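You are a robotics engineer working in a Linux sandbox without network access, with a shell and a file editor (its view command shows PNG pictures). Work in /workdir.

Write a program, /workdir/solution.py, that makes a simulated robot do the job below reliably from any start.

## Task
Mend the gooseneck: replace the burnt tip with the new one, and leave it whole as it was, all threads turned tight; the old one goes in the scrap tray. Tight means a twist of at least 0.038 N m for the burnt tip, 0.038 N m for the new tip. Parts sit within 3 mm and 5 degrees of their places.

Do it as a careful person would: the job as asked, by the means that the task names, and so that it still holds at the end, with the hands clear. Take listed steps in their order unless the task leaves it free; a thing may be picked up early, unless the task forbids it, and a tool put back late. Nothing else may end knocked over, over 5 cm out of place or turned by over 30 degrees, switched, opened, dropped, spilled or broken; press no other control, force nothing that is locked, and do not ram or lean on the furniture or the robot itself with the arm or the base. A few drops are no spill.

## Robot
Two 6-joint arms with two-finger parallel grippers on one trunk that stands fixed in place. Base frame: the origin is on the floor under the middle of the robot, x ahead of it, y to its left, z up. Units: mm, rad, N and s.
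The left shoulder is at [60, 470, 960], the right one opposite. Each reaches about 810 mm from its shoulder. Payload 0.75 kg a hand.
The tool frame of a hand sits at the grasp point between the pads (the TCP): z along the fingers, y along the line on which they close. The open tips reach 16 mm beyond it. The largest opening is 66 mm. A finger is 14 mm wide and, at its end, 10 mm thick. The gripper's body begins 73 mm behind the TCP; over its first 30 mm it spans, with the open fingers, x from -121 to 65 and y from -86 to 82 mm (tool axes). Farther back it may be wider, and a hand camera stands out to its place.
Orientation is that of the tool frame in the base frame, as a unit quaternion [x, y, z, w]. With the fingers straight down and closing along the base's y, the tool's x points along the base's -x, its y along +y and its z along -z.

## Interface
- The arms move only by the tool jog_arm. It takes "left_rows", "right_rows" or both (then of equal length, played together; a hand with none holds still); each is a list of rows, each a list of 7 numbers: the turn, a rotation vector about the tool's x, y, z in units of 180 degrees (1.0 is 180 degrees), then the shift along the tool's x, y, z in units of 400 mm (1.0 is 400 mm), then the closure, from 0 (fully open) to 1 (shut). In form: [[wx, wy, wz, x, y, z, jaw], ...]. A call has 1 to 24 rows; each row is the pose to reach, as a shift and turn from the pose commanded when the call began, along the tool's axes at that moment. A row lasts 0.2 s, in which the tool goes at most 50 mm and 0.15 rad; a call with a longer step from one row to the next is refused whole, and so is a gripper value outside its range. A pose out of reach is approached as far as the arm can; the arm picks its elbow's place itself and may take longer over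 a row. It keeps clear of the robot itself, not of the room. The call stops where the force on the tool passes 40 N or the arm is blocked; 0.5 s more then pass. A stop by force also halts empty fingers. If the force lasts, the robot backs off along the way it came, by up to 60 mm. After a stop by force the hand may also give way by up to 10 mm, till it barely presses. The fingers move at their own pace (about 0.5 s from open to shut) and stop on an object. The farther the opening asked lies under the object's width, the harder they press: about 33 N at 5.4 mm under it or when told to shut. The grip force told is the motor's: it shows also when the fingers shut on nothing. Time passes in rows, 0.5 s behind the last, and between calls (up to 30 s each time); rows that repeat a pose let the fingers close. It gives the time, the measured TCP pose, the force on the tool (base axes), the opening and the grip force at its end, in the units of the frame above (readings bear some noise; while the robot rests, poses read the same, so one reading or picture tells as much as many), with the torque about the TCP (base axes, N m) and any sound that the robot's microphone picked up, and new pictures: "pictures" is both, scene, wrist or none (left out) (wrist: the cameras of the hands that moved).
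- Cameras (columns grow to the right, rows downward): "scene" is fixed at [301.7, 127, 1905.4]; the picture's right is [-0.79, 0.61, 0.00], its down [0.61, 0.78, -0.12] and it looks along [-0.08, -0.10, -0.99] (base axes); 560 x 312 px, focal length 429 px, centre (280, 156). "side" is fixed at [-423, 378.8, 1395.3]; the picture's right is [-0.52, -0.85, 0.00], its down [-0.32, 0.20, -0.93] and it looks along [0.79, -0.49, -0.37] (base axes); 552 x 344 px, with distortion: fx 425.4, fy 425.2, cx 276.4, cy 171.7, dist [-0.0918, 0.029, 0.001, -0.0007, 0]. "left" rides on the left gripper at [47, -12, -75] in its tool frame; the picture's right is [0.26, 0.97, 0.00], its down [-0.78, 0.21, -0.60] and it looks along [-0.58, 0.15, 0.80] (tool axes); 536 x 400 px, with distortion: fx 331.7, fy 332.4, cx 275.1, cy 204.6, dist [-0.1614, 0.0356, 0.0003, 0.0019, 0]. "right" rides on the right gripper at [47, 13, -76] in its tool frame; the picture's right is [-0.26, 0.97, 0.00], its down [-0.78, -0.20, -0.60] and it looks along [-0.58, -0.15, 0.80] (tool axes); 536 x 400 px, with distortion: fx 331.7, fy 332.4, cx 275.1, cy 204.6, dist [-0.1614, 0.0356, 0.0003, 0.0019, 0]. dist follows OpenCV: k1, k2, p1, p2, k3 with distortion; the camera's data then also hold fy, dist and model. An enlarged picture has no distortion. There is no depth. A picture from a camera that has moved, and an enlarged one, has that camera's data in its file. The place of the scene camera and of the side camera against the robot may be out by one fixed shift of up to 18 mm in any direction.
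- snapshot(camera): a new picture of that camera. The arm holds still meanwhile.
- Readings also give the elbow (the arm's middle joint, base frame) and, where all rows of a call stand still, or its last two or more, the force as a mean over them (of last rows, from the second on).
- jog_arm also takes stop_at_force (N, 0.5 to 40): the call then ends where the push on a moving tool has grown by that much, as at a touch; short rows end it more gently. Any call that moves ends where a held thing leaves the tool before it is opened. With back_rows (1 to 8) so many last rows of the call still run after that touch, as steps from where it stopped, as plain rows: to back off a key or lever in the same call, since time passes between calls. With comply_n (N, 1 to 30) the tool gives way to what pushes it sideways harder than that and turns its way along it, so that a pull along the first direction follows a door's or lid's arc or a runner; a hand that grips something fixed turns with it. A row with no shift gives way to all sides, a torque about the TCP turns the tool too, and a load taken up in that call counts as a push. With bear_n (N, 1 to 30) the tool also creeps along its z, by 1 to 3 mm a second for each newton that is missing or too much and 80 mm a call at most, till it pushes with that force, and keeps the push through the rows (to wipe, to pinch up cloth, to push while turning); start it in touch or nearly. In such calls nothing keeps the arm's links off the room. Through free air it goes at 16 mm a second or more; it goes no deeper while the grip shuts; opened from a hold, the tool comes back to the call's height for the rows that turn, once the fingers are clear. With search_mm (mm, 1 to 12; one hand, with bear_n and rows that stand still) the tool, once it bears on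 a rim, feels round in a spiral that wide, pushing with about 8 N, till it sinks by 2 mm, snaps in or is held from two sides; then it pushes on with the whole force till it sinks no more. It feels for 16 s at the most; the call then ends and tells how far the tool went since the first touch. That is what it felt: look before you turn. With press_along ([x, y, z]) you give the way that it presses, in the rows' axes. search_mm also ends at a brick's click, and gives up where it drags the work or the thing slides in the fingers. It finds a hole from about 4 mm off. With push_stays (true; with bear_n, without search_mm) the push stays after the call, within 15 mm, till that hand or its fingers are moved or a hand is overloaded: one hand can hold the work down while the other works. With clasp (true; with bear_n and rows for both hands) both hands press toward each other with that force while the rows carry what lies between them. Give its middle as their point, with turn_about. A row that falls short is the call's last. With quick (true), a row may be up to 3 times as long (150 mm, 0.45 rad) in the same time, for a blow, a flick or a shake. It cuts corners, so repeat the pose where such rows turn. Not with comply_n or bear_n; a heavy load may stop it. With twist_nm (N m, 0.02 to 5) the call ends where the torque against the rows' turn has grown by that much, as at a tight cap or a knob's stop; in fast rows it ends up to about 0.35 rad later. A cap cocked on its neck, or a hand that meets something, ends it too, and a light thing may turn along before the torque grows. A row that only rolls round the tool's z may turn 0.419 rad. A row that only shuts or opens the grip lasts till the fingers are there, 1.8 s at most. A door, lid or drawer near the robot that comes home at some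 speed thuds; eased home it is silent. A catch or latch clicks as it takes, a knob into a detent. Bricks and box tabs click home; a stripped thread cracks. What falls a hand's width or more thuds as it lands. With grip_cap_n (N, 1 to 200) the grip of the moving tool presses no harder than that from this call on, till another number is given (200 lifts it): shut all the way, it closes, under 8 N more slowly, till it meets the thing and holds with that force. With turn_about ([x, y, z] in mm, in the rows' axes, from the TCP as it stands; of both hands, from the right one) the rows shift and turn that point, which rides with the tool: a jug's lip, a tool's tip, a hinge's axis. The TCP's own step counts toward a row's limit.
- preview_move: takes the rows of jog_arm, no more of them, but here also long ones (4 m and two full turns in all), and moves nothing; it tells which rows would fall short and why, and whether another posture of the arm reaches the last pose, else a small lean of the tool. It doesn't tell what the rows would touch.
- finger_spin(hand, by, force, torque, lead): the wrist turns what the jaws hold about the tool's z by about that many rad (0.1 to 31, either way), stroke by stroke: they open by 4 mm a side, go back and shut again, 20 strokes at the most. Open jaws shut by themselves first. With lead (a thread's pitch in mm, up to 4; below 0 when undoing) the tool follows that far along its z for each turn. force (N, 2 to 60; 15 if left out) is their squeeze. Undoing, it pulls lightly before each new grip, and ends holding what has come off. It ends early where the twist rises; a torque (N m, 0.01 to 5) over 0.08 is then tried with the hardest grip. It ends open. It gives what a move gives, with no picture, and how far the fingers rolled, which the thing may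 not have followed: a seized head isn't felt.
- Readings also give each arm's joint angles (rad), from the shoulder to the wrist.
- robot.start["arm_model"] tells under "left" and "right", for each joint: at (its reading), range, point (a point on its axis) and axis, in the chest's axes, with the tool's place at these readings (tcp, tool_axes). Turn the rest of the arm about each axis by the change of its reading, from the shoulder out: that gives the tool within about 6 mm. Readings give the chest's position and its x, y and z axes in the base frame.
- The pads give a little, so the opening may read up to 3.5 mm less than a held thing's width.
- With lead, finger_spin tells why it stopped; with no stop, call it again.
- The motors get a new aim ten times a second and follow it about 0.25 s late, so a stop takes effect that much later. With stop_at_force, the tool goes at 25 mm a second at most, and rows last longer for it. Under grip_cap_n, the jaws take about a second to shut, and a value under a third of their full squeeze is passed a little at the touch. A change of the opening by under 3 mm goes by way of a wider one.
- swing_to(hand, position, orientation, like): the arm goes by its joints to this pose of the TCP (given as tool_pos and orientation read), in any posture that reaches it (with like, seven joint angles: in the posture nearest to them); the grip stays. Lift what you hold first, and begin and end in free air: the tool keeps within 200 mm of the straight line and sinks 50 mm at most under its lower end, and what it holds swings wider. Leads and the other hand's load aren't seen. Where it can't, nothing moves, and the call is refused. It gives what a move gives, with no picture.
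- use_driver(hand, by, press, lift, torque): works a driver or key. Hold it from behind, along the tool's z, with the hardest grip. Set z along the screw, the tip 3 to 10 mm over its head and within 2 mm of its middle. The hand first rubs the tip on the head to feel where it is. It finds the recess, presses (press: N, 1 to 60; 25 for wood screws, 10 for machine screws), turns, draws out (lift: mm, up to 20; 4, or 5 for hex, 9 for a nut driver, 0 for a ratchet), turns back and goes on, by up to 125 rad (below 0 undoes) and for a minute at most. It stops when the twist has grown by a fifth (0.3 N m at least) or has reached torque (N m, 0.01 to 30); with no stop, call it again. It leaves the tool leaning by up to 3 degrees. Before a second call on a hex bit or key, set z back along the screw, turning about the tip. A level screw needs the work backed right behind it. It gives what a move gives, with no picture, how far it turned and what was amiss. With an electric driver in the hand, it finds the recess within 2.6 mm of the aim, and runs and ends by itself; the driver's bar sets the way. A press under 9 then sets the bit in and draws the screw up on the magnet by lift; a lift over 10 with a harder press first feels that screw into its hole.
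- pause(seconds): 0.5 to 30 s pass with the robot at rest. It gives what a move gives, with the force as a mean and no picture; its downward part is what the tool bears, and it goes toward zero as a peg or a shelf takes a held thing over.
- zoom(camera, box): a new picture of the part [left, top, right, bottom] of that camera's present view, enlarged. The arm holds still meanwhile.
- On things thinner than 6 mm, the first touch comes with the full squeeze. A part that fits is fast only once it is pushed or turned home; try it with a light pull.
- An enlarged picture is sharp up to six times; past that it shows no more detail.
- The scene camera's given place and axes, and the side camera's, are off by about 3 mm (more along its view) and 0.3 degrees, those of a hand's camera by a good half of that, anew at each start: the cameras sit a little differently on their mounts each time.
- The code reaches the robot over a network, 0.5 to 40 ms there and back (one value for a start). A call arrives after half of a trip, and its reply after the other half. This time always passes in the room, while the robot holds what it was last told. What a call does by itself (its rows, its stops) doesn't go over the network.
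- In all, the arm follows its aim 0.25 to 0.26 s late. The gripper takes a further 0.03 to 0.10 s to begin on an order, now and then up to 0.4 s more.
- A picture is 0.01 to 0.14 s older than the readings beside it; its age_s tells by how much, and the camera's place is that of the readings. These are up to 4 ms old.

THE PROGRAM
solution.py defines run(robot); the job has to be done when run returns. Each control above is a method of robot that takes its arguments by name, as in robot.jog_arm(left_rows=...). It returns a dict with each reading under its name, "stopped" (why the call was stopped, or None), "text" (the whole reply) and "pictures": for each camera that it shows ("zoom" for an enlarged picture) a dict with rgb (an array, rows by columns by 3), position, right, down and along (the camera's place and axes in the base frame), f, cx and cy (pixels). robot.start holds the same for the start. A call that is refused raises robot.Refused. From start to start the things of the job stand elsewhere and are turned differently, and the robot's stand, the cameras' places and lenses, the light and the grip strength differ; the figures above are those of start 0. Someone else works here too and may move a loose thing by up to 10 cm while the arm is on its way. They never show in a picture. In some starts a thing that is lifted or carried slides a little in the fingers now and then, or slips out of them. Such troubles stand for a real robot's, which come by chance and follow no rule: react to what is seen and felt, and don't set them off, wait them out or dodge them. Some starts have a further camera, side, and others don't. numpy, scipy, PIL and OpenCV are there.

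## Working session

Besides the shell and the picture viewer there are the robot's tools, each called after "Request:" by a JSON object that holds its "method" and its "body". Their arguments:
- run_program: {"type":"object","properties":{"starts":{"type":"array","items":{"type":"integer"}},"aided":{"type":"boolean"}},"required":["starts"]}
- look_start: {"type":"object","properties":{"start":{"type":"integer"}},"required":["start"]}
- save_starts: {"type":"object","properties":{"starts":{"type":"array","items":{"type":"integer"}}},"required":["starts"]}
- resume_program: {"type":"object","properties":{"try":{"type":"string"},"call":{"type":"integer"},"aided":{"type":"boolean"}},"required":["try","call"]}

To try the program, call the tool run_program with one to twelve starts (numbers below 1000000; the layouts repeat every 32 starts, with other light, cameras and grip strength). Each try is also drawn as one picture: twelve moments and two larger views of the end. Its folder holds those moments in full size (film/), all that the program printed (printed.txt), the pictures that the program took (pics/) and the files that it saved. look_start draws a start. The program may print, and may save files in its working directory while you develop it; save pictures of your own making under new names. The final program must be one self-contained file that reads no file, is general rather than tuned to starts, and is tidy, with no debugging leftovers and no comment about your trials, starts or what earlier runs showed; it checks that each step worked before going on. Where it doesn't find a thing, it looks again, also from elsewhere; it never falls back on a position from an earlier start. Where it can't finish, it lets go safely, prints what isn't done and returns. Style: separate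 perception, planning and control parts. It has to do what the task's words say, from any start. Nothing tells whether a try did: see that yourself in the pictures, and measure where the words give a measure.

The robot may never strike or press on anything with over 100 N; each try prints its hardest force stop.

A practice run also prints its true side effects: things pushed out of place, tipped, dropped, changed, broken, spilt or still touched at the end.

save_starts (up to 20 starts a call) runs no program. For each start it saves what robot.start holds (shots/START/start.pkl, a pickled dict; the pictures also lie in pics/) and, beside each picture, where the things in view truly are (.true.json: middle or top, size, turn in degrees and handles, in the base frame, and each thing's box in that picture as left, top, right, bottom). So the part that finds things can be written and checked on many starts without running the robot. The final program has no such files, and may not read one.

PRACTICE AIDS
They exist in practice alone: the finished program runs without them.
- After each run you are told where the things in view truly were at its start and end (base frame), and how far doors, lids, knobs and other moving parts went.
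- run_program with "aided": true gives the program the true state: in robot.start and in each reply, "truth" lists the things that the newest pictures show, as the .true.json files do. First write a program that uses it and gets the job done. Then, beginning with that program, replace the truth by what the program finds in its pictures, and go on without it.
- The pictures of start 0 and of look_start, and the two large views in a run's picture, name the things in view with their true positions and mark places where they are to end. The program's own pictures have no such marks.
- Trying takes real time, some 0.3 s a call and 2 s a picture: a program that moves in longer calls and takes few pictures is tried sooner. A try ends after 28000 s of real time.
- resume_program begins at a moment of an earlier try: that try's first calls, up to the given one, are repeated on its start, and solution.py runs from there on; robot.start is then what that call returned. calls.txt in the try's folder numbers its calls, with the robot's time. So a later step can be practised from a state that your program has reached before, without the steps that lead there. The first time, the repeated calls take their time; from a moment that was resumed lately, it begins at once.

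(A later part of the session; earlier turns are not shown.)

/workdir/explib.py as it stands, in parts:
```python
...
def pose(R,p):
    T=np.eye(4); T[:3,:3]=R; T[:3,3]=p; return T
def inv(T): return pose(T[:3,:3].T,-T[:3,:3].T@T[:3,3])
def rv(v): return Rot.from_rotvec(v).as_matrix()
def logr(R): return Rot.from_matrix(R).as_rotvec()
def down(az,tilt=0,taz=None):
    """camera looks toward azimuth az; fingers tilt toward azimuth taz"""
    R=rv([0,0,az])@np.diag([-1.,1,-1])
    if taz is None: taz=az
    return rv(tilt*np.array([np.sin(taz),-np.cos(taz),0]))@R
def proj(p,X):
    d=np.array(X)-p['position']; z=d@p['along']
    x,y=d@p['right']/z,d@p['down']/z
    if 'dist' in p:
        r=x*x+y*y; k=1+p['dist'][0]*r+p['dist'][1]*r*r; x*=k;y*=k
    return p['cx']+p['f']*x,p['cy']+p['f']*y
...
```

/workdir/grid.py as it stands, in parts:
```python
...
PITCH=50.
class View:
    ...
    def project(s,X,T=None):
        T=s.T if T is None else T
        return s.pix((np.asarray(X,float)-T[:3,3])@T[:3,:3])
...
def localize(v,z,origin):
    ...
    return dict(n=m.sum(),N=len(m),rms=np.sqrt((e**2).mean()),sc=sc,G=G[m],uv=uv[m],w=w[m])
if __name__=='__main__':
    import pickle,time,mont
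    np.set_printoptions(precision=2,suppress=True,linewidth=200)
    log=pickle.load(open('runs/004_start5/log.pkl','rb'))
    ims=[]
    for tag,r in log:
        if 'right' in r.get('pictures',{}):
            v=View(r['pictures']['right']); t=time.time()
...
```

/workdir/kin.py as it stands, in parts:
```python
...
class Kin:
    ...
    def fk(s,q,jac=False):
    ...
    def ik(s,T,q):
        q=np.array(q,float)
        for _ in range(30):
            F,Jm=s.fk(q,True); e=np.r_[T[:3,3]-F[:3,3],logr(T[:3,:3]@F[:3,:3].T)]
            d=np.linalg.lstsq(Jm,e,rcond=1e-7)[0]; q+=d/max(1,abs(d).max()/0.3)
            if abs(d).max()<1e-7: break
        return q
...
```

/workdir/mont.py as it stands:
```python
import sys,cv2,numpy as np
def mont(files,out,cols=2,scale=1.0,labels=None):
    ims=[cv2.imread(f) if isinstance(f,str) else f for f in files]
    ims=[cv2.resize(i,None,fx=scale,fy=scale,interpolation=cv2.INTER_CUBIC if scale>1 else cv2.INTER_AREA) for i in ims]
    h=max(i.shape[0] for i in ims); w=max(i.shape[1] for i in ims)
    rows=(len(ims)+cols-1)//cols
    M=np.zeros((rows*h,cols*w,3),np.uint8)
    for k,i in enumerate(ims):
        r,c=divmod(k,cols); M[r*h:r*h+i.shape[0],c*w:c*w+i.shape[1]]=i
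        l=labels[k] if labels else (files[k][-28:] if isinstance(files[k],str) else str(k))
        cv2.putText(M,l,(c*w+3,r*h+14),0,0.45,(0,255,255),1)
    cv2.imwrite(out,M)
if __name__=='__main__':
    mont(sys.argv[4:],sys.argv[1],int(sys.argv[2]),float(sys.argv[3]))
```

```bash
cd /workdir; cat > grid2.py <<'E'
from grid import *
def sample(img,uv):
    uv=uv.astype(np.float32); sh=uv.shape[:-1]; uv=uv.reshape(-1,sh[-1],2)
    return ndimage.map_coordinates(img,[uv[...,1],uv[...,0]],order=1,mode='nearest').reshape(sh)
def refine(v,z,origin,r0=8.6,reach=1.5,its=(2.5,1.5,1.0,1.0),dz=0.5):
    g=cv2.cvtColor(v.rgb,cv2.COLOR_RGB2GRAY).astype(np.float32)
    g=cv2.GaussianBlur(cv2.resize(g,None,fx=3,fy=3,interpolation=cv2.INTER_CUBIC),(0,0),1.0)
    H=v.T[2,3]-z; c=np.round((v.T[:2,3]-origin)/PITCH)
    k=np.arange(-12,13); G=(np.stack(np.meshgrid(k,k),-1).reshape(-1,2)+c)*PITCH+origin
    d=G-v.T[:2,3]; G=np.c_[G,np.full(len(G),z-dz)]
    uv=v.project(G); dep=(G-v.T[:3,3])@v.T[:3,2]
    m=(np.hypot(*d.T)<reach*H)&(dep>50)&(uv>8).all(1)&(uv<[v.w-8,v.h-8]).all(1)
    G=G[m]; d=d[m]
    a=np.arctan2(d[:,1],d[:,0])[:,None]+np.radians(np.arange(-75,76,15))
    N=np.stack([np.cos(a),np.sin(a),0*a],-1).reshape(-1,3)
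    X=np.repeat(G,a.shape[1],0)+r0*N; Tn=np.cross([0,0,1],N)
    for span in its:
        p=v.project(X); t=v.project(X+Tn*.1)-p; n=np.c_[t[:,1],-t[:,0]]; n/=np.linalg.norm(n,axis=1)[:,None]
        s=np.arange(-span-2,span+2.01,0.25)
        I=sample(g,(p[:,None]+s[None,:,None]*n[:,None])*3+1)
        C=I[:,8:-8]; st=(C-np.maximum(I[:,:-16],I[:,16:]))/(C+20)
        pk=(C>=I[:,7:-9])&(C>I[:,9:-7]); st=np.where(pk,st,0); j=st.argmax(1); i=np.arange(len(j)); w=st[i,j]
        l,c0,r=I[i,j+7],I[i,j+8],I[i,j+9]; off=s[j+8]+.125*(l-r)/np.minimum(l-2*c0+r,-1e-6)
        m=w>0.15
        if m.sum()<30: return None
        q=(p+off[:,None]*n)[m]; nn=n[m]; Xm=X[m]; ww=np.minimum(w[m],.5)*2
        T0=v.T; f=lambda x:pose(rv(x[:3]/300)@T0[:3,:3],T0[:3,3]+x[3:])
        r=least_squares(lambda x:((v.project(Xm,f(x))-q)*nn).sum(1)*ww,np.zeros(6),loss='cauchy',f_scale=0.2*span)
        v.T=f(r.x)
    e=r.fun/ww
    return dict(n=m.sum(),mad=np.median(abs(e)),q=q,e=e)
if __name__=='__main__':
    import pickle,time,mont
    np.set_printoptions(precision=2,suppress=True,linewidth=200)
    log=pickle.load(open('runs/004_start5/log.pkl','rb'))
    ims=[]
    for tag,r in log:
        if 'right' in r.get('pictures',{}):
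            v=View(r['pictures']['right']); t=time.time()
            localize(v,850,np.array([0,0.])); o=refine(v,850,np.zeros(2))
            print(o['n'],round(o['mad'],2),v.T[:3,3]-v.read[:3,3],np.degrees(logr(v.T[:3,:3]@v.read[:3,:3].T)),v.read[:3,3],round(time.time()-t,2))
            im=cv2.resize(v.rgb[...,::-1],None,fx=1.5,fy=1.5,interpolation=cv2.INTER_CUBIC)
            for p,e in zip(o['q'],o['e']): cv2.circle(im,tuple(((p+.5)*1.5).astype(int)),0,(0,255,0) if abs(e)<.4 else (0,0,255),-1)
            p=v.project([350,-100,1007]); cv2.circle(im,tuple(((p+.5)*1.5).astype(int)),2,(0,0,255),-1)
            ims.append(im)
    mont.mont([ims[1],ims[-1]],'v/a.png',2)
E
python3 grid2.py
```

```text
491 0.1 [  3.89 -54.03   2.75] [-1.5   0.98 -1.08] [ 213.9 -112.2 1229.5] 1.37
436 0.09 [ 2.01 -4.03  3.41] [-1.32  1.29 -1.05] [ 303.2 -110.8 1130.3] 0.76
407 0.09 [ 2.18 -3.73  2.94] [-1.31  1.31 -1.04] [ 309.8 -110.3 1126.3] 0.75
417 0.1 [ 2.34 -3.7   2.97] [-1.33  1.28 -1.04] [ 306.3 -108.8 1121. ] 0.71
432 0.09 [ 2.27 -3.84  3.08] [-1.31  1.27 -1.05] [ 304.1 -105.5 1126. ] 0.76
416 0.09 [ 2.22 -3.67  3.05] [-1.33  1.27 -1.04] [ 305.  -107.3 1122.4] 0.7
424 0.09 [ 2.21 -3.59  3.11] [-1.34  1.27 -1.07] [ 304.2 -108.7 1125.4] 0.9
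425 0.09 [ 2.29 -3.77  3.16] [-1.34  1.28 -1.04] [ 304.8 -108.  1121.6] 0.69
360 0.09 [ 3.96 -6.31  2.96] [-1.57  1.6  -1.08] [ 364.3 -144.6 1121.7] 0.62
```

View /workdir/v/a.png

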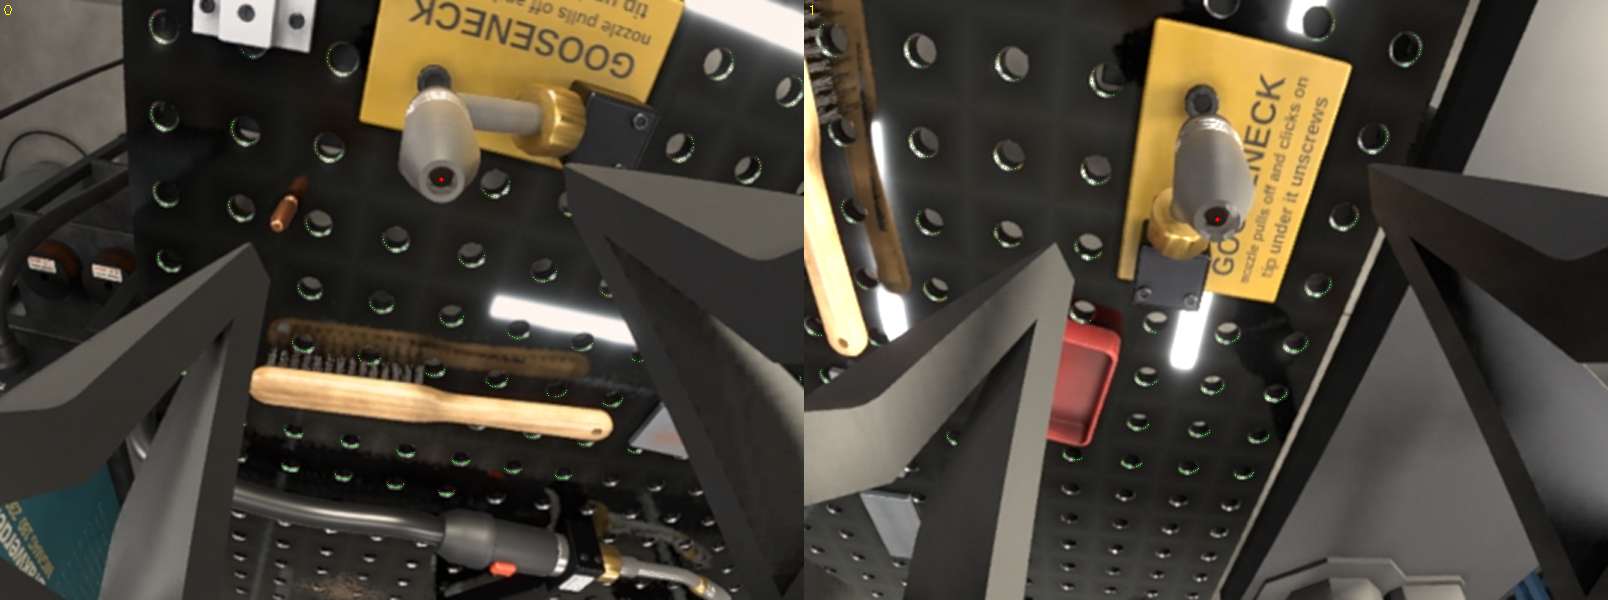

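```bash
cd /workdir; cat > arm.py <<'E'
import numpy as np, pickle, time
from explib import *
from kin import Kin,J
from grid import View,localize
from grid2 import refine
np.set_printoptions(precision=1,suppress=True,linewidth=220)
class Hand:
    def __init__(s,robot,h,start=None):
        s.r=robot; s.h=h; s.log=[]; s.start=start or robot.start; s.k=Kin(s.start,h); s.jaw=0.
        s.delta=np.zeros(6); s.mid=np.array([0,15,10,0,-1,0])*1e-3; s.half=np.array([2.7,11,9.5,1.5,3.5,3.3])*1e-3
        s.take(robot.start,'start'); s.resync()
        p=s.start['pictures'][h]
        s.X=inv(pose(Rot.from_quat(s.start[h+'_orientation']).as_matrix(),s.start[h+'_tool_pos']))@View(p).read
    def resync(s): s.qc=s.q-s.mid
    def take(s,r,tag):
        s.log.append((tag,r))
        if s.h+'_tool_pos' in r:
            s.last=r; s.q=np.array(r[s.h+'_joint angles'])[J]
        return r
    @property
    def T(s): return s.k.fk(s.q+s.delta)
    def show(s,tag=''):
        r=s.last;h=s.h; T=s.T
        extra={k:v for k,v in r.items() if not k.startswith(('left_','right_','chest')) and k not in('text','pictures','clock','truth','arm_model') and v is not None}
        print(tag,'t',r['clock'],'p',T[:3,3],'z',np.degrees(T[:2,2]),'e',(s.q-s.qc)*1e3,'F',r[h+'_wrist_force'],'M',r[h+'_wrist_torque'],'w',r[h+'_gripper_width'],r[h+'_gripper_force'],extra or '')
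    def send(s,qs,**kw):
        for i in range(0,len(qs),24):
            C=inv(s.k.fk(s.qc)); rows=[]
            for q in qs[i:i+24]:
                D=C@s.k.fk(q); rows.append([float(x) for x in (*(logr(D[:3,:3])/np.pi),*(D[:3,3]/400),s.jaw)])
            r=s.take(s.r.jog_arm(**{s.h+'_rows':rows},**kw),'jog'); s.qc=np.array(q)
            if r['stopped'] or 'bear_n' in kw: s.resync(); break
        return r
    def move(s,T,step=25,relax=True,**kw):
        A=s.T; w=logr(T[:3,:3]@A[:3,:3].T); d=T[:3,3]-A[:3,3]
        n=int(max(1,np.ceil(np.linalg.norm(d)/step),np.ceil(np.linalg.norm(w)/.11)))
        q=s.q+s.delta; play=q.copy(); sg=np.zeros(6); qs=[]
        for i in range(1,n+1):
            q=s.k.ik(pose(rv(w*i/n)@A[:3,:3],A[:3,3]+d*i/n),q)
            mv=abs(q-play)>0.8e-3; sg=np.where(mv,np.sign(q-play),sg); play=np.where(mv,q,play)
            qs.append(q-s.delta-s.mid+sg*s.half)
        if relax: qs+=[qs[-1],qs[-1],q-s.delta-s.mid]
        r=s.send(qs,**kw)
        if not r['stopped'] and not kw:
            e=s.q+s.delta-q; s.mid+=0.6*np.clip(e,-.01,.01)*(sg!=0)
        return r
    def settle(s,T,tol=0.5,n=4):
        for i in range(n):
            s.move(T); e=s.T[:3,3]-T[:3,3]
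            print('   settle',e,(s.q+s.delta-s.k.ik(T,s.q))*1e3,'mid',s.mid*1e3)
            if np.linalg.norm(e*[1,1,.6])<tol: break
    def look(s,search=False):
        r=s.take(s.r.snapshot(camera=s.h),'snap'); v=View(r['pictures'][s.h],s.T@s.X)
        P=v.T.copy()
        localize(v,850,np.zeros(2)); o=refine(v,850,np.zeros(2))
        if o is None or np.linalg.norm(v.T[:3,3]-P[:3,3])>22: print('look failed',v.T[:3,3]-P[:3,3]); v.T=P; s.view=v; return v
        s.delta=s.k.ik(v.T@inv(s.X),s.q+s.delta)-s.q; s.view=v
        r['T']=v.T; r['q']=s.q
        print('  look n',o['n'],'mad %.2f'%o['mad'],'shift',v.T[:3,3]-P[:3,3],np.degrees(logr(v.T[:3,:3]@P[:3,:3].T)),'tcp',s.T[:3,3],'delta',s.delta*1e3)
        return v
    def servo(s,T,tol=0.6,n=3):
        for i in range(n):
            s.settle(T,tol*.8,3); s.look()
            if np.linalg.norm((s.T[:3,3]-T[:3,3])*[1,1,.6])<tol: break
    def grip(s,width,**kw):
        s.jaw=float(np.clip(1-width/66,0,1)); return s.send([s.qc],**kw)
    def zoom(s,X,h):
        v=s.view; u,w=v.project(X,s.T@s.X); u=np.clip(u,h,v.w-h); w=np.clip(w,h*.75,v.h-h*.75)
        r=s.take(s.r.zoom(camera=s.h,box=[int(u-h),int(w-h*.75),int(u+h),int(w+h*.75)]),'zoom'); r['T']=s.T@s.X; r['width']=s.last[s.h+'_gripper_width']; return r
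    def side(s,X,h=45,cam='side'):
        p=s.start['pictures'][cam]; u,v=proj(p,X); H,W=p['rgb'].shape[:2]
        return s.take(s.r.zoom(camera=cam,box=[int(b) for b in (max(0,u-h),max(0,v-h*H/W),min(W,u+h),min(H,v+h*H/W))]),'side')
    def save(s): pickle.dump(s.log,open('log.pkl','wb'))
E
cat > solution.py <<'E'
import sys; sys.path.insert(0,'/workdir')
from arm import *
def run(robot):
    a=Hand(robot,'right')
    try: go(a)
    finally: a.save()
def go(a):
    n=np.array([350,-100,0.]); R=down(0.6)
    at=lambda z,d=(0,0): pose(R,n+[*d,z])
    a.move(at(1060)); a.look()
    a.servo(at(1030)); a.zoom(n+[0,0,975],70); a.side(n+[0,0,1000],45)
    a.grip(40)
    a.servo(at(972)); a.side(n+[0,0,980],30)
    a.grip(0); a.show('grip'); a.look()
    for z in (974,977,981,987,995,1010,1050):
        a.move(at(z),relax=False,step=10); a.show('pull %d'%z)
    a.look(); a.zoom(a.T[:3,3],80); a.side(n+[0,0,1000],45)
    a.move(at(1050,(75,125-75))); a.look()
    a.servo(at(900,(125,25)))
    a.move(at(872,(125,25)),step=5,relax=False,stop_at_force=8); a.show('down'); a.look()
    a.grip(45); a.show('open'); a.move(at(1040,(125,25))); a.look()
    a.servo(at(1030)); a.zoom(n+[0,0,975],60); a.side(n+[0,0,975],22)
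    a.grip(24)
    a.servo(at(993)); a.side(n+[0,0,980],22)
    a.grip(0); a.show('grip'); a.look(); a.zoom(n+[0,0,985],60)
E
```

```text
(no output)
```

Request:
{"method": "run_program", "body": {"starts": [5]}}

```text
start 5: the program ran to its end; ended at 89 s after 86 calls; force stops 0; side effects: tn burnt is still touched; picture: runs/005_start5/film.png
truly, at the start (base frame, mm): new tip middle [439.0, -168.0, 868.0], turned -96.0 degrees; push-on nozzle middle [350.0, -100.0, 975.0], turned -90.0 degrees; burnt tip middle [350.0, -100.0, 986.0], turned -90.0 degrees; scrap top [416.0, 105.0, 854.0], turned -99.0 degrees; scrap tray middle [416.0, 105.0, 862.0], turned -99.0 degrees; wire brush middle [560.0, -50.0, 870.0], turned -85.0 degrees; steel test strip middle [575.0, 200.0, 853.0], turned -95.0 degrees
truly, at the end (base frame, mm): new tip middle [439.0, -168.0, 868.0], turned -96.0 degrees; push-on nozzle middle [476.0, -74.0, 882.0], turned -90.0 degrees; burnt tip middle [350.0, -100.0, 986.0], turned -90.0 degrees; scrap top [416.0, 105.0, 854.0], turned -99.0 degrees; wire brush middle [560.0, -50.0, 870.0], turned -85.0 degrees; scrap tray middle [416.0, 105.0, 862.0], turned -99.0 degrees; steel test strip middle [575.0, 200.0, 853.0], turned -95.0 degrees; torch trigger middle [739.0, 65.0, 903.0], slid to -0.0 (shut 0.0, open 3.0)
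truly, parts that move: torch trigger slides from 0 (shut) to 3 (open) mm: -0 at the start, -0 to -0 on the way, -0 at the end
 shift [ 0.9  0.4 -0.2] [ 0.  -0.1 -0.1] tcp [ 452.1  -97.  1028.4] delta [ -9.2  25.2 -52.8   5.8  62.2   9.3]
   settle [-1.3  1.2  3.3] [  2.7  -0.7 -10.    2.5   8.    1.2] mid [ 0.9 24.3 15.6 -0.9 -4.5  1.9]
   settle [-0.4 -0.6  1.2] [-0.3 -0.7 -3.   0.5  6.  -2.8] mid [ 0.8 24.3 13.8 -0.5 -0.9  0.2]
   settle [-0.2 -0.2  1.2] [-0.3 -0.7 -3.   0.5  4.  -2.8] mid [ 0.8 24.3 12.  -0.5  1.5 -1.5]
  look n 307 mad 0.11 shift [-1.  -4.9 -2.3] [-0.  -0.1  0. ] tcp [ 348.9 -105.2 1029. ] delta [-13.8   6.6 -16.2   4.8  43.8   4.2]
   settle [0.3 0.3 2.6] [ 0.1 -3.3 -3.3 -0.5 -0.3 -2.9] mid [ 0.9 22.4 10.  -0.5  1.3 -3.2]
   settle [ 0.4 -0.1  1.5] [ 0.1 -2.3 -1.3 -2.5 -0.3  3.1] mid [ 0.9 21.   9.2 -0.5  1.3 -1.4]
   settle [-0.2 -0.3 -2.8] [ 0.1  3.7  3.7 -0.5 -0.3  3.1] mid [ 0.9 23.2 11.4 -0.8  1.3  0.5]
  look n 306 mad 0.09 shift [-0.2  0.2 -0.2] [0.  0.  0.1] tcp [ 349.6 -100.  1027. ] delta [-13.4   6.9 -15.9   5.7  43.2   3.6]
   settle [0.6 1.4 0.9] [ 0.6  2.  -6.1  0.4 -1.   2.5] mid [ 0.9 24.4  7.7 -0.8  0.7  2. ]
   settle [-0.8 -1.  -1.8] [ 0.6 -0.   5.9 -1.6  1.  -4.5] mid [ 0.9 24.4 11.3 -0.8  1.3 -0.8]
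   settle [1.2 1.5 1.2] [ 0.6 -0.  -4.1 -1.6 -6.   0.5] mid [ 0.9 24.4  8.8 -1.8 -2.3 -0.5]
  look n 334 mad 0.11 shift [0.1 0.2 0.3] [ 0. -0. -0.] tcp [ 351.4  -98.2 1031.5] delta [-13.4   7.5 -17.7   5.9  43.6   4.3]
   settle [-1.4 -1.2 -2.6] [0.6 1.4 6.4 0.7 2.3 1.2] mid [ 0.9 25.2 12.7 -1.4 -0.9  0.2]
   settle [0.3 1.7 1.9] [ 0.6 -0.6 -5.6  2.7 -1.7  1.2] mid [ 0.9 24.9  9.3 -1.4 -1.9  1. ]
   settle [-0.7 -0.9 -0.2] [ 0.6 -0.6  1.4 -1.3  4.3 -0.8] mid [ 0.9 24.9 10.2 -2.2  0.6  0.5]
  look n 201 mad 0.10 shift [-0.1 -0.4 -0.5] [-0. -0.  0.] tcp [ 349.1 -101.3  992.3] delta [-13.6   6.2 -14.    5.7  41.3   3.9]
   settle [-0.5  0.4  1.4] [ 0.4 -1.9 -1.8  2.4  1.9 -1.2] mid [ 0.9 23.8  9.1 -0.7  1.8 -0.2]
   settle [-0.4 -0.1 -0.7] [ 0.4 -1.9  5.2  0.4 -4.1 -1.2] mid [ 0.9 22.7 12.2 -0.4 -0.7 -0.9]
   settle [0.1 0.5 0.5] [ 0.4 -1.9  1.2  0.4 -4.1 -1.2] mid [ 0.9 21.5 12.9 -0.4 -3.1 -1.6]
  look n 206 mad 0.10 shift [-0.1 -0.3 -0.1] [-0.1  0.   0. ] tcp [350.  -99.9 993.4] delta [-13.7   6.2 -13.6   4.8  43.2   3.9]
grip t 88.4 p [ 349.7 -100.3  993.4] z [0. 0.] e [ 1.2 20.8 13.3  0.  -2.7 -0.1] F [-1.4, -1.7, 0.0] M [0.25, 0.0, 0.01] w 8.6 32.7 {"right joints allow a turn about the tool's z of": [2.618, -3.316]}
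  look n 194 mad 0.10 shift [0.  0.3 0.1] [ 0.1 -0.1  0.1] tcp [349.9 -99.8 993.6] delta [-13.1   5.7 -13.4   4.4  40.4   2.9]
```

```bash
cd /workdir; grep -v settle runs/005_start5/printed.txt | cut -c1-210 | sed 's/{"right joints allow.*//' | head -48; python3 mont.py v/a.png 3 1 runs/005_start5/pics/*zoom*.png
```

```text
  look n 444 mad 0.08 shift [ 2.7 -4.7  3.4] [-1.4  1.4 -1. ] tcp [ 351.1 -106.  1060.1] delta [-13.2   9.4 -21.    3.8  46.3   5.6]
  look n 329 mad 0.09 shift [-0.3 -0.2 -0.6] [0.  0.1 0. ] tcp [ 349.3 -100.4 1028.3] delta [-13.3   7.8 -16.5   5.   43.6   4.9]
  look n 346 mad 0.09 shift [-0.1  0.3  0.4] [ 0.1 -0.   0. ] tcp [ 351.  -100.  1031.4] delta [-12.9   7.7 -17.7   5.4  43.3   5. ]
  look n 344 mad 0.10 shift [ 0.3 -0.3 -0.2] [-0.  0.  0.] tcp [ 350.1 -100.5 1029.7] delta [-13.7   8.  -17.5   5.2  43.4   4. ]
  look n 184 mad 0.10 shift [-1.  -0.3 -0.2] [-0.  -0.   0.2] tcp [350.1 -99.3 972. ] delta [-11.9   5.5 -13.    4.8  41.8   2.5]
  look n 201 mad 0.10 shift [0.2 0.2 0.6] [ 0.1 -0.  -0. ] tcp [351.8 -98.4 974.4] delta [-12.5   5.3 -14.9   6.   42.    2.5]
  look n 170 mad 0.10 shift [ 0.1 -0.2  0.3] [-0.  -0.1 -0. ] tcp [ 349.  -101.9  970.5] delta [-12.5   4.4 -14.5   4.7  42.1   2.7]
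grip t 30.7 p [ 348.8 -101.1  971.1] z [-0.4 -0.2] e [-0.4 23.  10.4  2.3  1.7 -5.2] F [-2.2, -2.6, 0.0] M [0.18, -0.12, 0.0] w 23.4 32.8 
  look n 146 mad 0.10 shift [-0.6  0.1 -0.4] [0.  0.1 0. ] tcp [ 348.2 -101.   970.7] delta [-11.7   4.1 -12.5   5.9  41.    3. ]
pull 974 t 32.0 p [ 347.3 -100.8  970.7] z [-0.5 -0.3] e [ 2.4 22.7 30.7  3.2 -4.8 -6.1] F [-5.3, -6.3, -7.0] M [0.11, 0.01, 0.01] w 23.4 32.7 
pull 977 t 32.7 p [ 347.4 -100.7  974.6] z [-0.5 -0.4] e [ 5.1 35.1 31.6  4.8 -0.1 -3.4] F [-4.8, -4.7, -8.7] M [0.15, -0.01, -0.01] w 23.4 32.9 
pull 981 t 33.4 p [ 348.2 -100.3  978.4] z [-0.4 -0.4] e [ 6.5 37.7 32.9  4.4  0.9  2.4] F [-4.4, -4.7, -7.2] M [0.06, 0.06, -0.01] w 23.4 32.9 
pull 987 t 34.2 p [349.7 -99.1 987.7] z [-0.  -0.2] e [ 7.8 39.7 23.8  1.3  6.6 -3. ] F [-3.7, -3.0, -4.4] M [0.03, 0.05, 0.0] w 23.4 32.5 
pull 995 t 34.9 p [350.1 -99.5 994.3] z [-0.1 -0.1] e [ 7.2 42.  23.4  1.8  6.2 -2.3] F [-2.5, -2.4, -6.0] M [0.08, -0.11, 0.01] w 23.4 33.0 
pull 1010 t 35.8 p [ 351.2  -97.8 1012.1] z [0.4 0.2] e [ 6.7 44.4 11.9 -0.3  6.7  5.4] F [-1.4, -1.4, -4.9] M [0.14, -0.06, -0.02] w 23.4 33.0 
pull 1050 t 37.1 p [ 352.6 -100.2 1050. ] z [0.7 0.5] e [  4.4  14.6  29.   -2.8 -12.3   0.5] F [-3.9, -3.5, -4.2] M [0.17, -0.03, 0.04] w 23.4 33.0 
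  look n 267 mad 0.09 shift [1.  0.1 0.3] [-0.  -0.  -0.2] tcp [ 353.6 -100.3 1050.2] delta [-13.4   7.1 -18.    5.3  44.1   4.5]
  look n 274 mad 0.10 shift [-1.5  0.3 -0.4] [-0.   0.1 -0.2] tcp [ 413.3  -64.3 1033.9] delta [-11.3 -16.4  29.7   6.3  20.7  10.3]
look failed [42.2 15.3  9. ]
look failed [ -7.7 -25.6  -4.5]
  look n 71 mad 0.18 shift [2.1 3.7 0.8] [-0.1  0.1  0.3] tcp [477.2 -69.8 901.6] delta [ -8.7  20.1 -42.5   6.4  59.2   7.6]
down t 56.5 p [475.5 -73.8 878.5] z [0.3 0.4] e [ 2.5 34.3 -1.5  1.6  5.8 -4.2] F [8.7, 8.4, 4.4] M [-0.12, 0.08, 0.04] w 23.4 32.3 
  look n 61 mad 0.14 shift [-0.4 -0.3  0.3] [ 0.  0. -0.] tcp [475.1 -74.1 878.8] delta [ -8.8  16.2 -36.    7.   56.1   7.7]
open t 57.8 p [475.3 -75.  876.7] z [0.5 0.3] e [ 2.5 32.3  9.5 -2.4 -3.2  1.8] F [3.6, 3.4, -0.8] M [-0.01, -0.04, -0.02] w 45.4 0.0 
  look n 341 mad 0.10 shift [ 0.9  0.4 -0.2] [ 0.  -0.1 -0.1] tcp [ 452.1  -97.  1028.4] delta [ -9.2  25.2 -52.8   5.8  62.2   9.3]
  look n 307 mad 0.11 shift [-1.  -4.9 -2.3] [-0.  -0.1  0. ] tcp [ 348.9 -105.2 1029. ] delta [-13.8   6.6 -16.2   4.8  43.8   4.2]
  look n 306 mad 0.09 shift [-0.2  0.2 -0.2] [0.  0.  0.1] tcp [ 349.6 -100.  1027. ] delta [-13.4   6.9 -15.9   5.7  43.2   3.6]
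  look n 334 mad 0.11 shift [0.1 0.2 0.3] [ 0. -0. -0.] tcp [ 351.4  -98.2 1031.5] delta [-13.4   7.5 -17.7   5.9  43.6   4.3]
  look n 201 mad 0.10 shift [-0.1 -0.4 -0.5] [-0. -0.  0.] tcp [ 349.1 -101.3  992.3] delta [-13.6   6.2 -14.    5.7  41.3   3.9]
  look n 206 mad 0.10 shift [-0.1 -0.3 -0.1] [-0.1  0.   0. ] tcp [350.  -99.9 993.4] delta [-13.7   6.2 -13.6   4.8  43.2   3.9]
grip t 88.4 p [ 349.7 -100.3  993.4] z [0. 0.] e [ 1.2 20.8 13.3  0.  -2.7 -0.1] F [-1.4, -1.7, 0.0] M [0.25, 0.0, 0.01] w 8.6 32.7 
  look n 194 mad 0.10 shift [0.  0.3 0.1] [ 0.1 -0.1  0.1] tcp [349.9 -99.8 993.6] delta [-13.1   5.7 -13.4   4.4  40.4   2.9]
```

View /workdir/v/a.png

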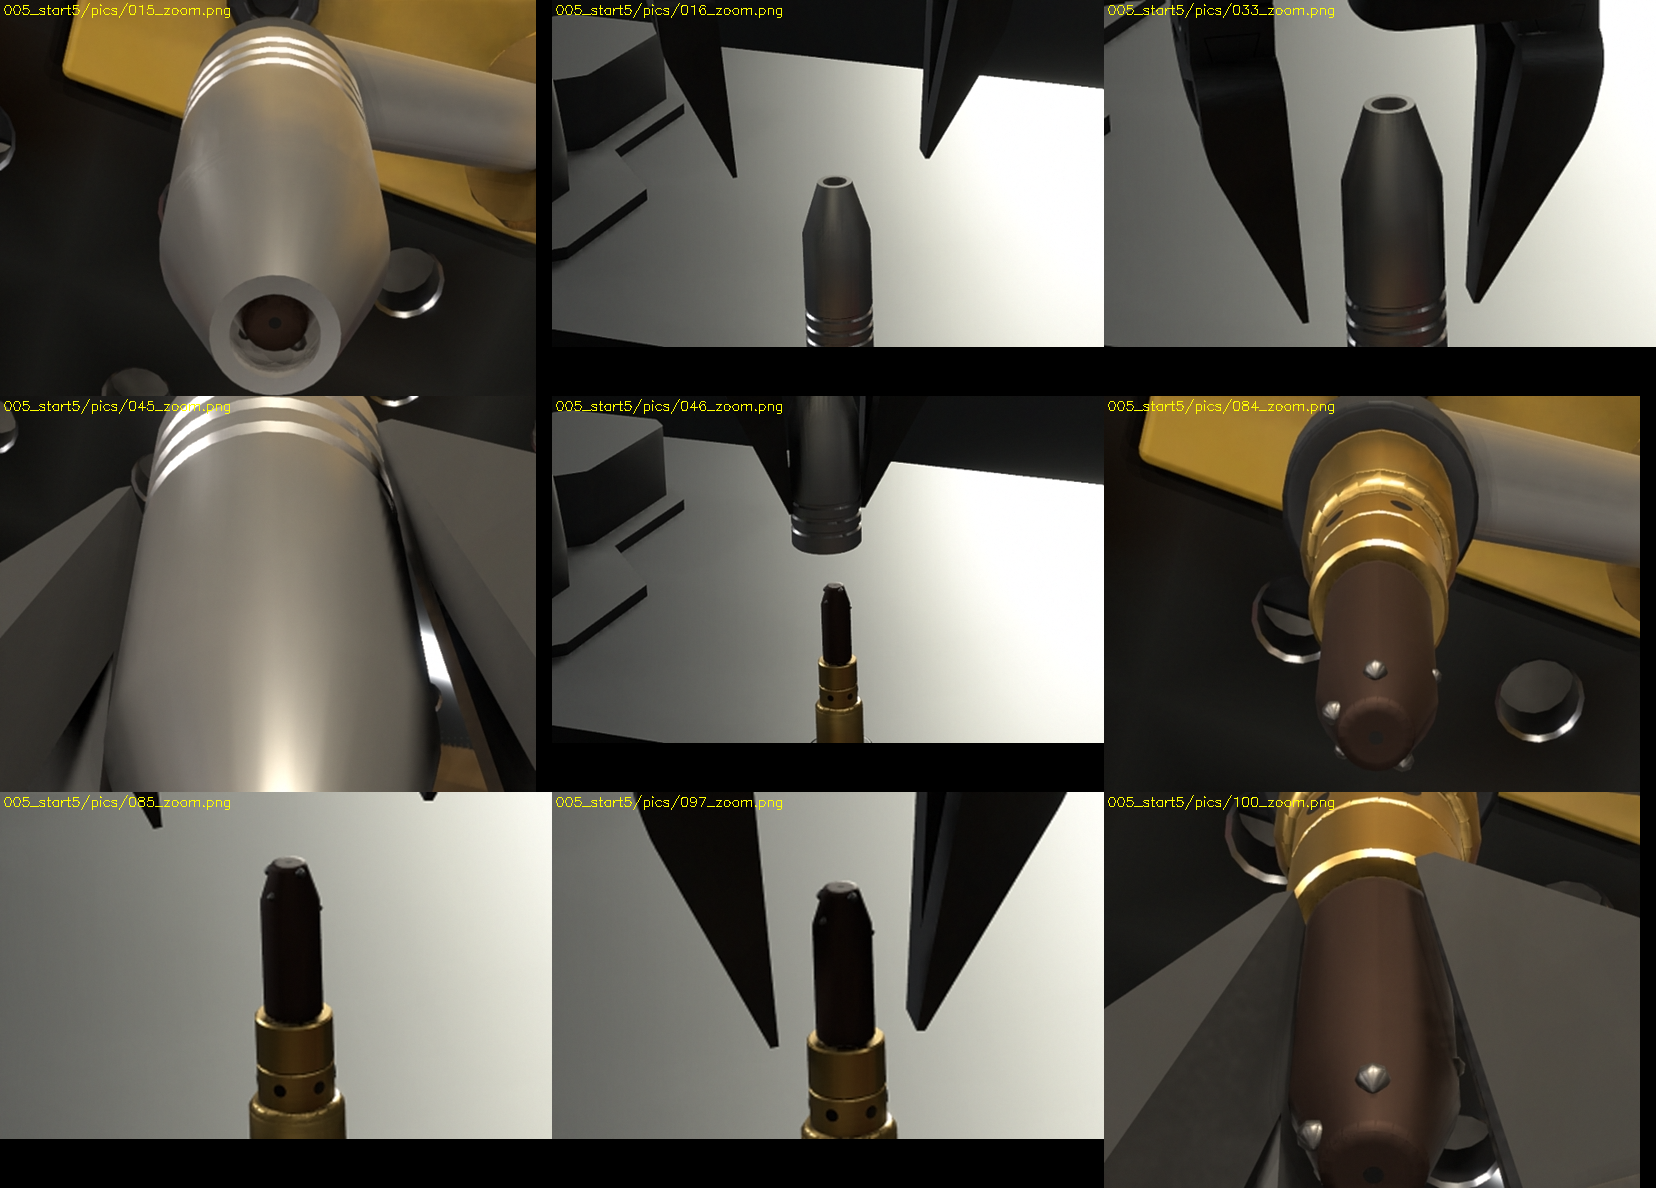

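```bash
cd /workdir; tail -5 runs/005_start5/calls.txt; cat > solution.py <<'E'
import sys; sys.path.insert(0,'/workdir')
from arm import *
def run(robot):
    st=pickle.load(open('/workdir/shots/5/start.pkl','rb'))
    a=Hand(robot,'right',st); a.delta=np.array([-13.1,5.7,-13.4,4.4,40.4,2.9])*1e-3; a.mid=np.array([0.9,21.5,12.9,-0.4,-3.1,-1.6])*1e-3; a.jaw=1.; a.resync()
    try: go(a)
    finally: a.save()
def go(a):
    n=np.array([350,-100,0.]); R=down(0.6)
    at=lambda z,d=(0,0): pose(R,n+[*d,z])
    for i in range(6):
        t=time.time()
        r=a.take(a.r.finger_spin(hand='right',by=-6.3,force=25,lead=-1.25),'spin'); a.resync()
        print(r['text'].split('right_elbow')[-1] if i else r['text'],time.time()-t); a.show('spin'); print(a.q)
        a.look(); a.side(n+[0,0,980],22)
        if r['right_gripper_force']>3: break
E
```

```text
82 86.7 s snapshot
83 87.5 s zoom
84 88.4 s jog_arm
85 88.5 s snapshot
86 89.0 s zoom
```

Request:
{"method": "resume_program", "body": {"try": "005_start5", "call": 84}}

```text
start 5: the program ran to its end; ended at 300 s after 9 calls; force stops 0; side effects: tn burnt is still touched; picture: runs/006_start5/film.png
truly, at the start (base frame, mm): new tip middle [439.0, -168.0, 868.0], turned -96.0 degrees; push-on nozzle middle [350.0, -100.0, 975.0], turned -90.0 degrees; burnt tip middle [350.0, -100.0, 986.0], turned -90.0 degrees; scrap top [416.0, 105.0, 854.0], turned -99.0 degrees; scrap tray middle [416.0, 105.0, 862.0], turned -99.0 degrees; wire brush middle [560.0, -50.0, 870.0], turned -85.0 degrees; steel test strip middle [575.0, 200.0, 853.0], turned -95.0 degrees
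truly, at the end (base frame, mm): new tip middle [439.0, -168.0, 868.0], turned -96.0 degrees; push-on nozzle middle [476.0, -74.0, 882.0], turned -90.0 degrees; burnt tip middle [350.0, -100.0, 989.0], turned -84.0 degrees; scrap top [416.0, 105.0, 854.0], turned -99.0 degrees; wire brush middle [560.0, -50.0, 870.0], turned -85.0 degrees; scrap tray middle [416.0, 105.0, 862.0], turned -99.0 degrees; steel test strip middle [575.0, 200.0, 853.0], turned -95.0 degrees; torch trigger middle [739.0, 65.0, 903.0], slid to -0.0 (shut 0.0, open 3.0)
truly, parts that move: torch trigger slides from 0 (shut) to 3 (open) mm: -0 at the start, -0 to -0 on the way, -0 at the end
clock: 151.5
left_tool_pos: [274.2, 89.8, 1153.7]
left_orientation: [0.003, 1.0, 0.006, -0.006]
left_wrist_force: [-0.3, -0.5, -0.2]
left_mean force: [-0.2, 0.21, 0.0]
left_wrist_torque: [0.03, 0.0, -0.03]
left_gripper_width: 65.9
left_gripper_force: 0.0
left_joint angles: [1.056, 0.417, 0.0, 0.656, 0.007, 2.086, 1.052]
left_elbow: [148.9, 316.6, 1208.9]
right_tool_pos: [349.5, -92.7, 993.0]
right_orientation: [-0.305, 0.952, 0.014, 0.02]
right_wrist_force: [-1.1, -1.6, -1.8]
right_mean force: [-0.75, -0.78, -0.94]
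right_wrist_torque: [0.15, -0.07, 0.0]
right_gripper_width: 66.0
right_gripper_force: 0.0
right_joint angles: [0.916, 0.382, 0.0, 1.267, 0.0, 1.445, 0.297]
right_elbow: [162.3, -338.1, 1216.3]
chest position: [-0.0, 0.1, 959.8]
chest axes: [[1.0, 0.0, 0.0], [0.0, 1.0, 0.0], [0.0, 0.0, 1.0]]
fingers rolled: -6.301
strokes: 4 41.50295114517212
spin t 151.5 p [350.9 -99.8 994.2] z [0.4 0.8] e [ 0.9 21.5 12.9 -0.4 -3.1 -1.6] F [-1.1, -1.6, -1.8] M [0.15, -0.07, 0.0] w 66.0 0.0 {'fingers rolled': -6.301, 'strokes': 4}
[0.9 0.4 1.3 0.  1.4 0.3]
  look n 267 mad 0.11 shift [-0.3  0.1  0.4] [-0.1  0.1  0.1] tcp [350.4 -99.7 994.5] delta [-12.6   6.5 -15.6   5.6  44.    2. ]
: [163.5, -335.3, 1217.2]
chest position: [-0.0, 0.1, 959.8]
chest axes: [[1.0, 0.0, 0.0], [0.0, 1.0, 0.0], [0.0, 0.0, 1.0]]
fingers rolled: -6.144
strokes: 6 46.36867594718933
spin t 220.4 p [ 347.5 -100.3  988.8] z [ 0.4 -0.6] e [ 0.9 21.5 12.9 -0.4 -3.1 -1.6] F [1.1, 1.1, 0.6] M [-0.11, 0.17, -0.04] w 56.6 0.1 {'fingers rolled': -6.144, 'strokes': 6}
[ 0.9  0.4  1.3 -0.   1.4 -3.1]
look failed [54.7  2.4  0.1]
: [160.0, -333.4, 1216.5]
chest position: [-0.0, 0.1, 959.8]
chest axes: [[1.0, 0.0, 0.0], [0.0, 1.0, 0.0], [0.0, 0.0, 1.0]]
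fingers rolled: -5.952
strokes: 4
stopped: the grip shut on nothing 51.87595868110657
spin t 299.1 p [352.  -99.1 992.3] z [0.7 0.1] e [ 0.9 21.5 12.9 -0.4 -3.1 -1.6] F [0.8, 0.4, 1.4] M [0.09, 0.05, 0.0] w 9.0 33.5 {'stopped': 'the grip shut on nothing', 'fingers rolled': -5.952, 'strokes': 4}
[ 0.9  0.4  1.3 -0.   1.4  0.5]
  look n 167 mad 0.11 shift [0.2 0.5 0.5] [ 0.2 -0.1 -0.2] tcp [352.4 -98.6 992.9] delta [-12.6   6.3 -17.1   5.7  42.3   5.3]
```

```bash
cd /workdir; python3 mont.py v/a.png 3 1 $(ls runs/006_start5/pics/*.png | tail -6)
```

```text
(no output)
```

View /workdir/v/a.png

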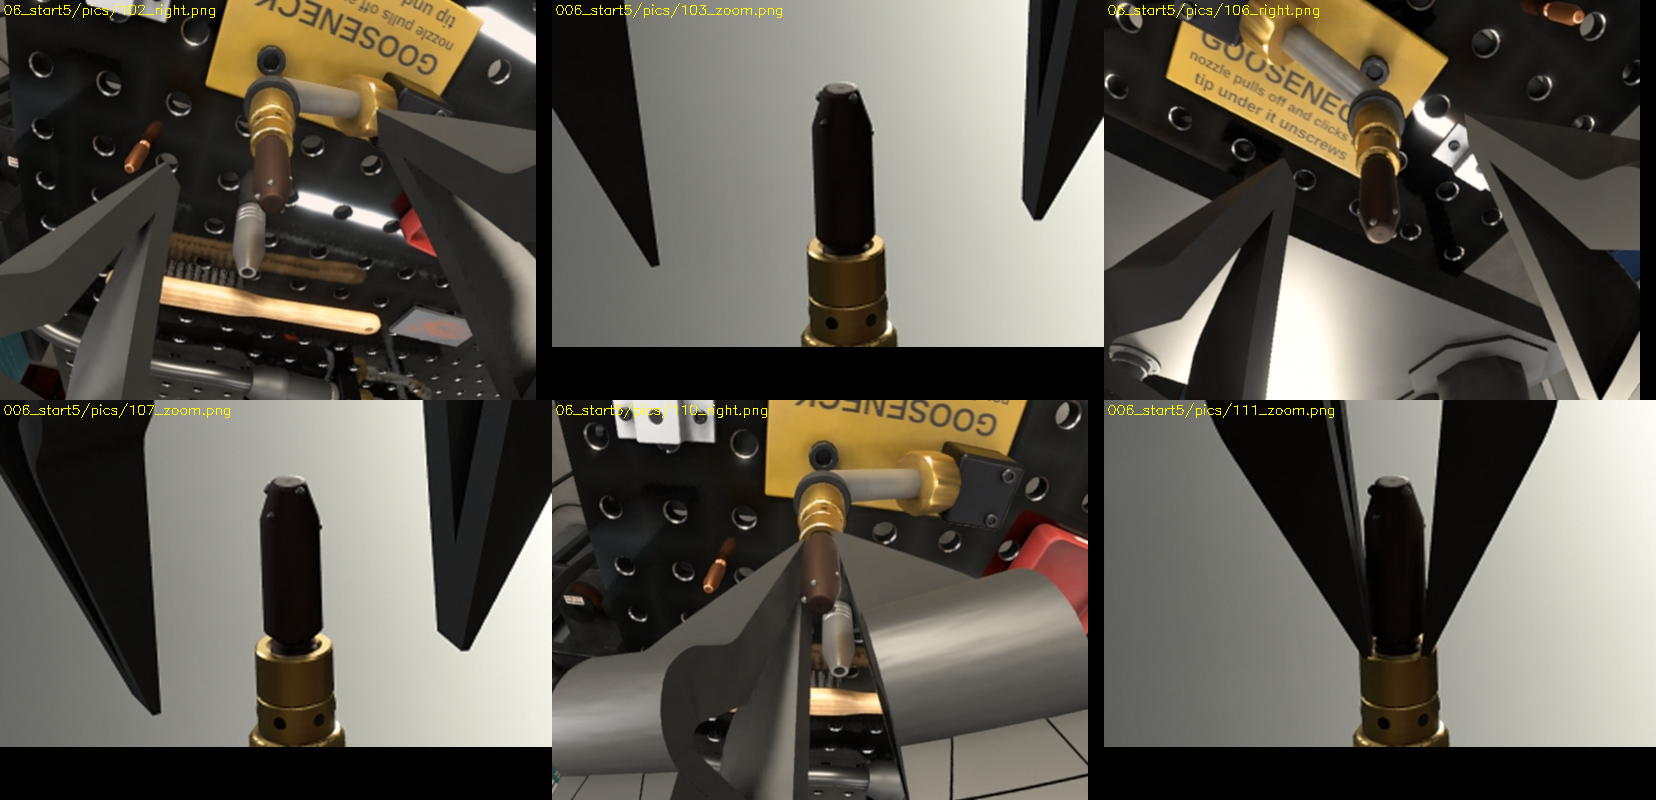

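```bash
cd /workdir; cat >> arm.py <<'E'
    def roll(s,to,dz=0.,rate=0.4,**kw):
        d=to-s.qc[5]; n=int(np.ceil(abs(d)/rate)); C=s.k.fk(s.qc)
        sg=np.sign(s.k.fk(s.qc,True)[1][3:,5]@C[:3,2])
        rows=[[0.,0.,float(sg*d*i/n/np.pi),0.,0.,float(dz*i/n/400),s.jaw] for i in range(1,n+1)]
        r=s.take(s.r.jog_arm(**{s.h+'_rows':rows},**kw),'roll')
        q=s.qc.copy(); q[5]=to if not r['stopped'] else s.q[5]
        s.qc=s.k.ik(s.k.fk(q)@pose(np.eye(3),[0,0,dz]),q); return r
    def here(s,p):
        z=np.array([0,0,-1.]); x=s.T[:3,0]*[1,1,0]; x/=np.linalg.norm(x)
        return pose(np.c_[x,np.cross(z,x),z],p)
E
cat > solution.py <<'E'
import sys; sys.path.insert(0,'/workdir')
from arm import *
def run(robot):
    st=pickle.load(open('/workdir/shots/5/start.pkl','rb'))
    a=Hand(robot,'right',st); a.delta=np.array([-13.1,5.7,-13.4,4.4,40.4,2.9])*1e-3; a.mid=np.array([0.9,21.5,12.9,-0.4,-3.1,-1.6])*1e-3; a.jaw=1.; a.resync()
    try: go(a)
    finally: a.save()
def go(a):
    n=np.array([350,-100,0.]); R=down(0.6)
    at=lambda z,d=(0,0): pose(R,n+[*d,z])
    z=995.
    for i in range(9):
        t=time.time()
        a.grip(20); a.roll(2.9); a.settle(a.here(n+[0,0,z]),n=1); a.show('back'); a.grip(0); a.show('shut')
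        if i==0:
            for k in range(4):
                a.roll(a.qc[5]-.1,rate=.05); a.show('small'); print(a.q[5]*1e3)
        a.roll(-2.9,-1.1); a.show('stroke'); print(a.q[5]*1e3,time.time()-t)
        z+=1.1; z0=a.T[2,3]; qc=a.qc.copy()
        a.move(a.here(n+[0,0,z0+5])  ,relax=False); a.show('pull')
        a.side(n+[0,0,980],22)
        if a.T[2,3]-z0>3.5: break
        a.send([qc])
    a.move(a.here(n+[0,0,z0+20])); a.grip(0); a.roll(0.3); a.look(); a.zoom(n+[0,0,985],60); a.side(n+[0,0,990],22)
E
```

```text
(no output)
```

Request:
{"method": "resume_program", "body": {"try": "005_start5", "call": 84}}

```text
start 5: the program ran to its end; ended at 154 s after 49 calls; force stops 0; side effects: tn burnt is still touched; picture: runs/007_start5/film.png
truly, at the start (base frame, mm): new tip middle [439.0, -168.0, 868.0], turned -96.0 degrees; push-on nozzle middle [350.0, -100.0, 975.0], turned -90.0 degrees; burnt tip middle [350.0, -100.0, 986.0], turned -90.0 degrees; scrap top [416.0, 105.0, 854.0], turned -99.0 degrees; scrap tray middle [416.0, 105.0, 862.0], turned -99.0 degrees; wire brush middle [560.0, -50.0, 870.0], turned -85.0 degrees; steel test strip middle [575.0, 200.0, 853.0], turned -95.0 degrees
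truly, at the end (base frame, mm): new tip middle [439.0, -168.0, 868.0], turned -96.0 degrees; push-on nozzle middle [476.0, -74.0, 882.0], turned -90.0 degrees; burnt tip middle [355.0, -98.0, 1016.0], turned -71.0 degrees; scrap top [416.0, 105.0, 854.0], turned -99.0 degrees; wire brush middle [560.0, -50.0, 870.0], turned -85.0 degrees; scrap tray middle [416.0, 105.0, 862.0], turned -99.0 degrees; steel test strip middle [575.0, 200.0, 853.0], turned -95.0 degrees; torch trigger middle [739.0, 65.0, 903.0], slid to -0.0 (shut 0.0, open 3.0)
truly, parts that move: torch trigger slides from 0 (shut) to 3 (open) mm: -0 at the start, -0 to -0 on the way, -0 at the end
s z of": [0.175, -5.934]}
stroke t 124.5 p [349.3 -99.7 998.9] z [-0.2 -0.1] e [ 1.9 27.8 14.9 -1.2 -4.6  8. ] F [1.0, 1.4, -4.6] M [-0.07, -0.01, 0.0] w 8.6 32.9 {"right joints allow a turn about the tool's z of": [5.934, 0.0]}
-2892.0 7.428865432739258
pull t 125.2 p [ 348.8 -100.3  999.8] z [-0.3 -0.3] e [  5.1  42.   34.9   0.2 -15.5  -4.2] F [-3.9, -3.0, -22.8] M [0.3, -0.13, 0.04] w 8.7 33.0 {"right joints allow a turn about the tool's z of": [5.934, -0.175]}
   settle [0.4 1.  3.9] [ 1.1 -3.1 -8.1 -0.8  3.  11. ] mid [ 2.7 27.9 16.9 -2.4 -8.5  0.1]
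back t 131.7 p [ 350.4  -99.  1002.2] z [0.3 0.3] e [ 3.1 26.7 13.7 -2.7 -7.3  5.1] F [3.2, 5.4, 2.1] M [-0.12, 0.13, 0.0] w 19.9 0.0 {"right joints allow a turn about the tool's z of": [0.175, -5.934]}
shut t 132.6 p [ 349.1  -98.1 1003.1] z [0.3 0.5] e [ 5.1 24.7 13.7  0.3 -7.3  3.1] F [-0.1, 0.5, 0.4] M [0.21, -0.08, -0.02] w 8.7 32.9 {"right joints allow a turn about the tool's z of": [0.175, -5.934]}
stroke t 136.2 p [ 350.1  -99.3 1003.7] z [0.3 0.4] e [ 3.1 25.  14.8 -2.7 -6.8 11. ] F [-1.5, -0.5, -8.5] M [0.0, 0.09, -0.02] w 8.9 32.9 {"right joints allow a turn about the tool's z of": [5.934, 0.0]}
-2889.0 7.449813604354858
pull t 136.9 p [ 349.9  -99.4 1003.7] z [-0.6 -0.3] e [  4.3  27.4  26.7   2.2 -11.9  -2.6] F [-4.0, -5.1, -14.2] M [0.24, -0.26, 0.01] w 8.9 33.5 {"right joints allow a turn about the tool's z of": [5.934, -0.175]}
   settle [1.6 0.1 4.3] [-2.9 -2.9 -9.7  1.2  4.4 -1. ] mid [ 0.3 32.2 11.2 -1.7 -5.8 -4.1]
back t 143.4 p [ 351.6  -99.9 1003.7] z [0.2 0.4] e [-0.9 31.1  7.3 -1.2 -4.  -4.5] F [4.8, 5.7, 1.4] M [-0.14, 0.16, -0.01] w 19.5 0.1 {"right joints allow a turn about the tool's z of": [0.175, -5.934]}
shut t 144.3 p [ 349.3  -98.2 1004.6] z [0.3 0.5] e [ 5.1 29.1  7.3 -1.2 -4.  -2.5] F [0.8, 2.9, -0.3] M [0.22, 0.04, -0.02] w 8.8 33.0 {"right joints allow a turn about the tool's z of": [0.175, -5.934]}
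stroke t 147.9 p [ 350.2  -99.8 1005.3] z [0.2 0.5] e [ 1.1 27.4 11.5 -0.2 -5.5  1. ] F [-1.4, -0.3, -2.2] M [0.12, -0.1, -0.04] w 8.8 33.0 {"right joints allow a turn about the tool's z of": [5.934, 0.0]}
-2899.0 6.8961522579193115
pull t 148.7 p [ 349.3 -100.9 1011.2] z [-0.1  0.1] e [ -3.5  15.7  26.    2.4 -10.2  -3.6] F [-3.5, -5.3, -3.0] M [0.16, -0.05, 0.0] w 8.8 32.9 {"right joints allow a turn about the tool's z of": [5.934, -0.175]}
  look n 271 mad 0.10 shift [ 0.3 -0.2  0.4] [ 0.   0.1 -0. ] tcp [ 350.2 -101.1 1030.2] delta [-14.3   6.2 -15.4   5.9  42.7   2.3]
```

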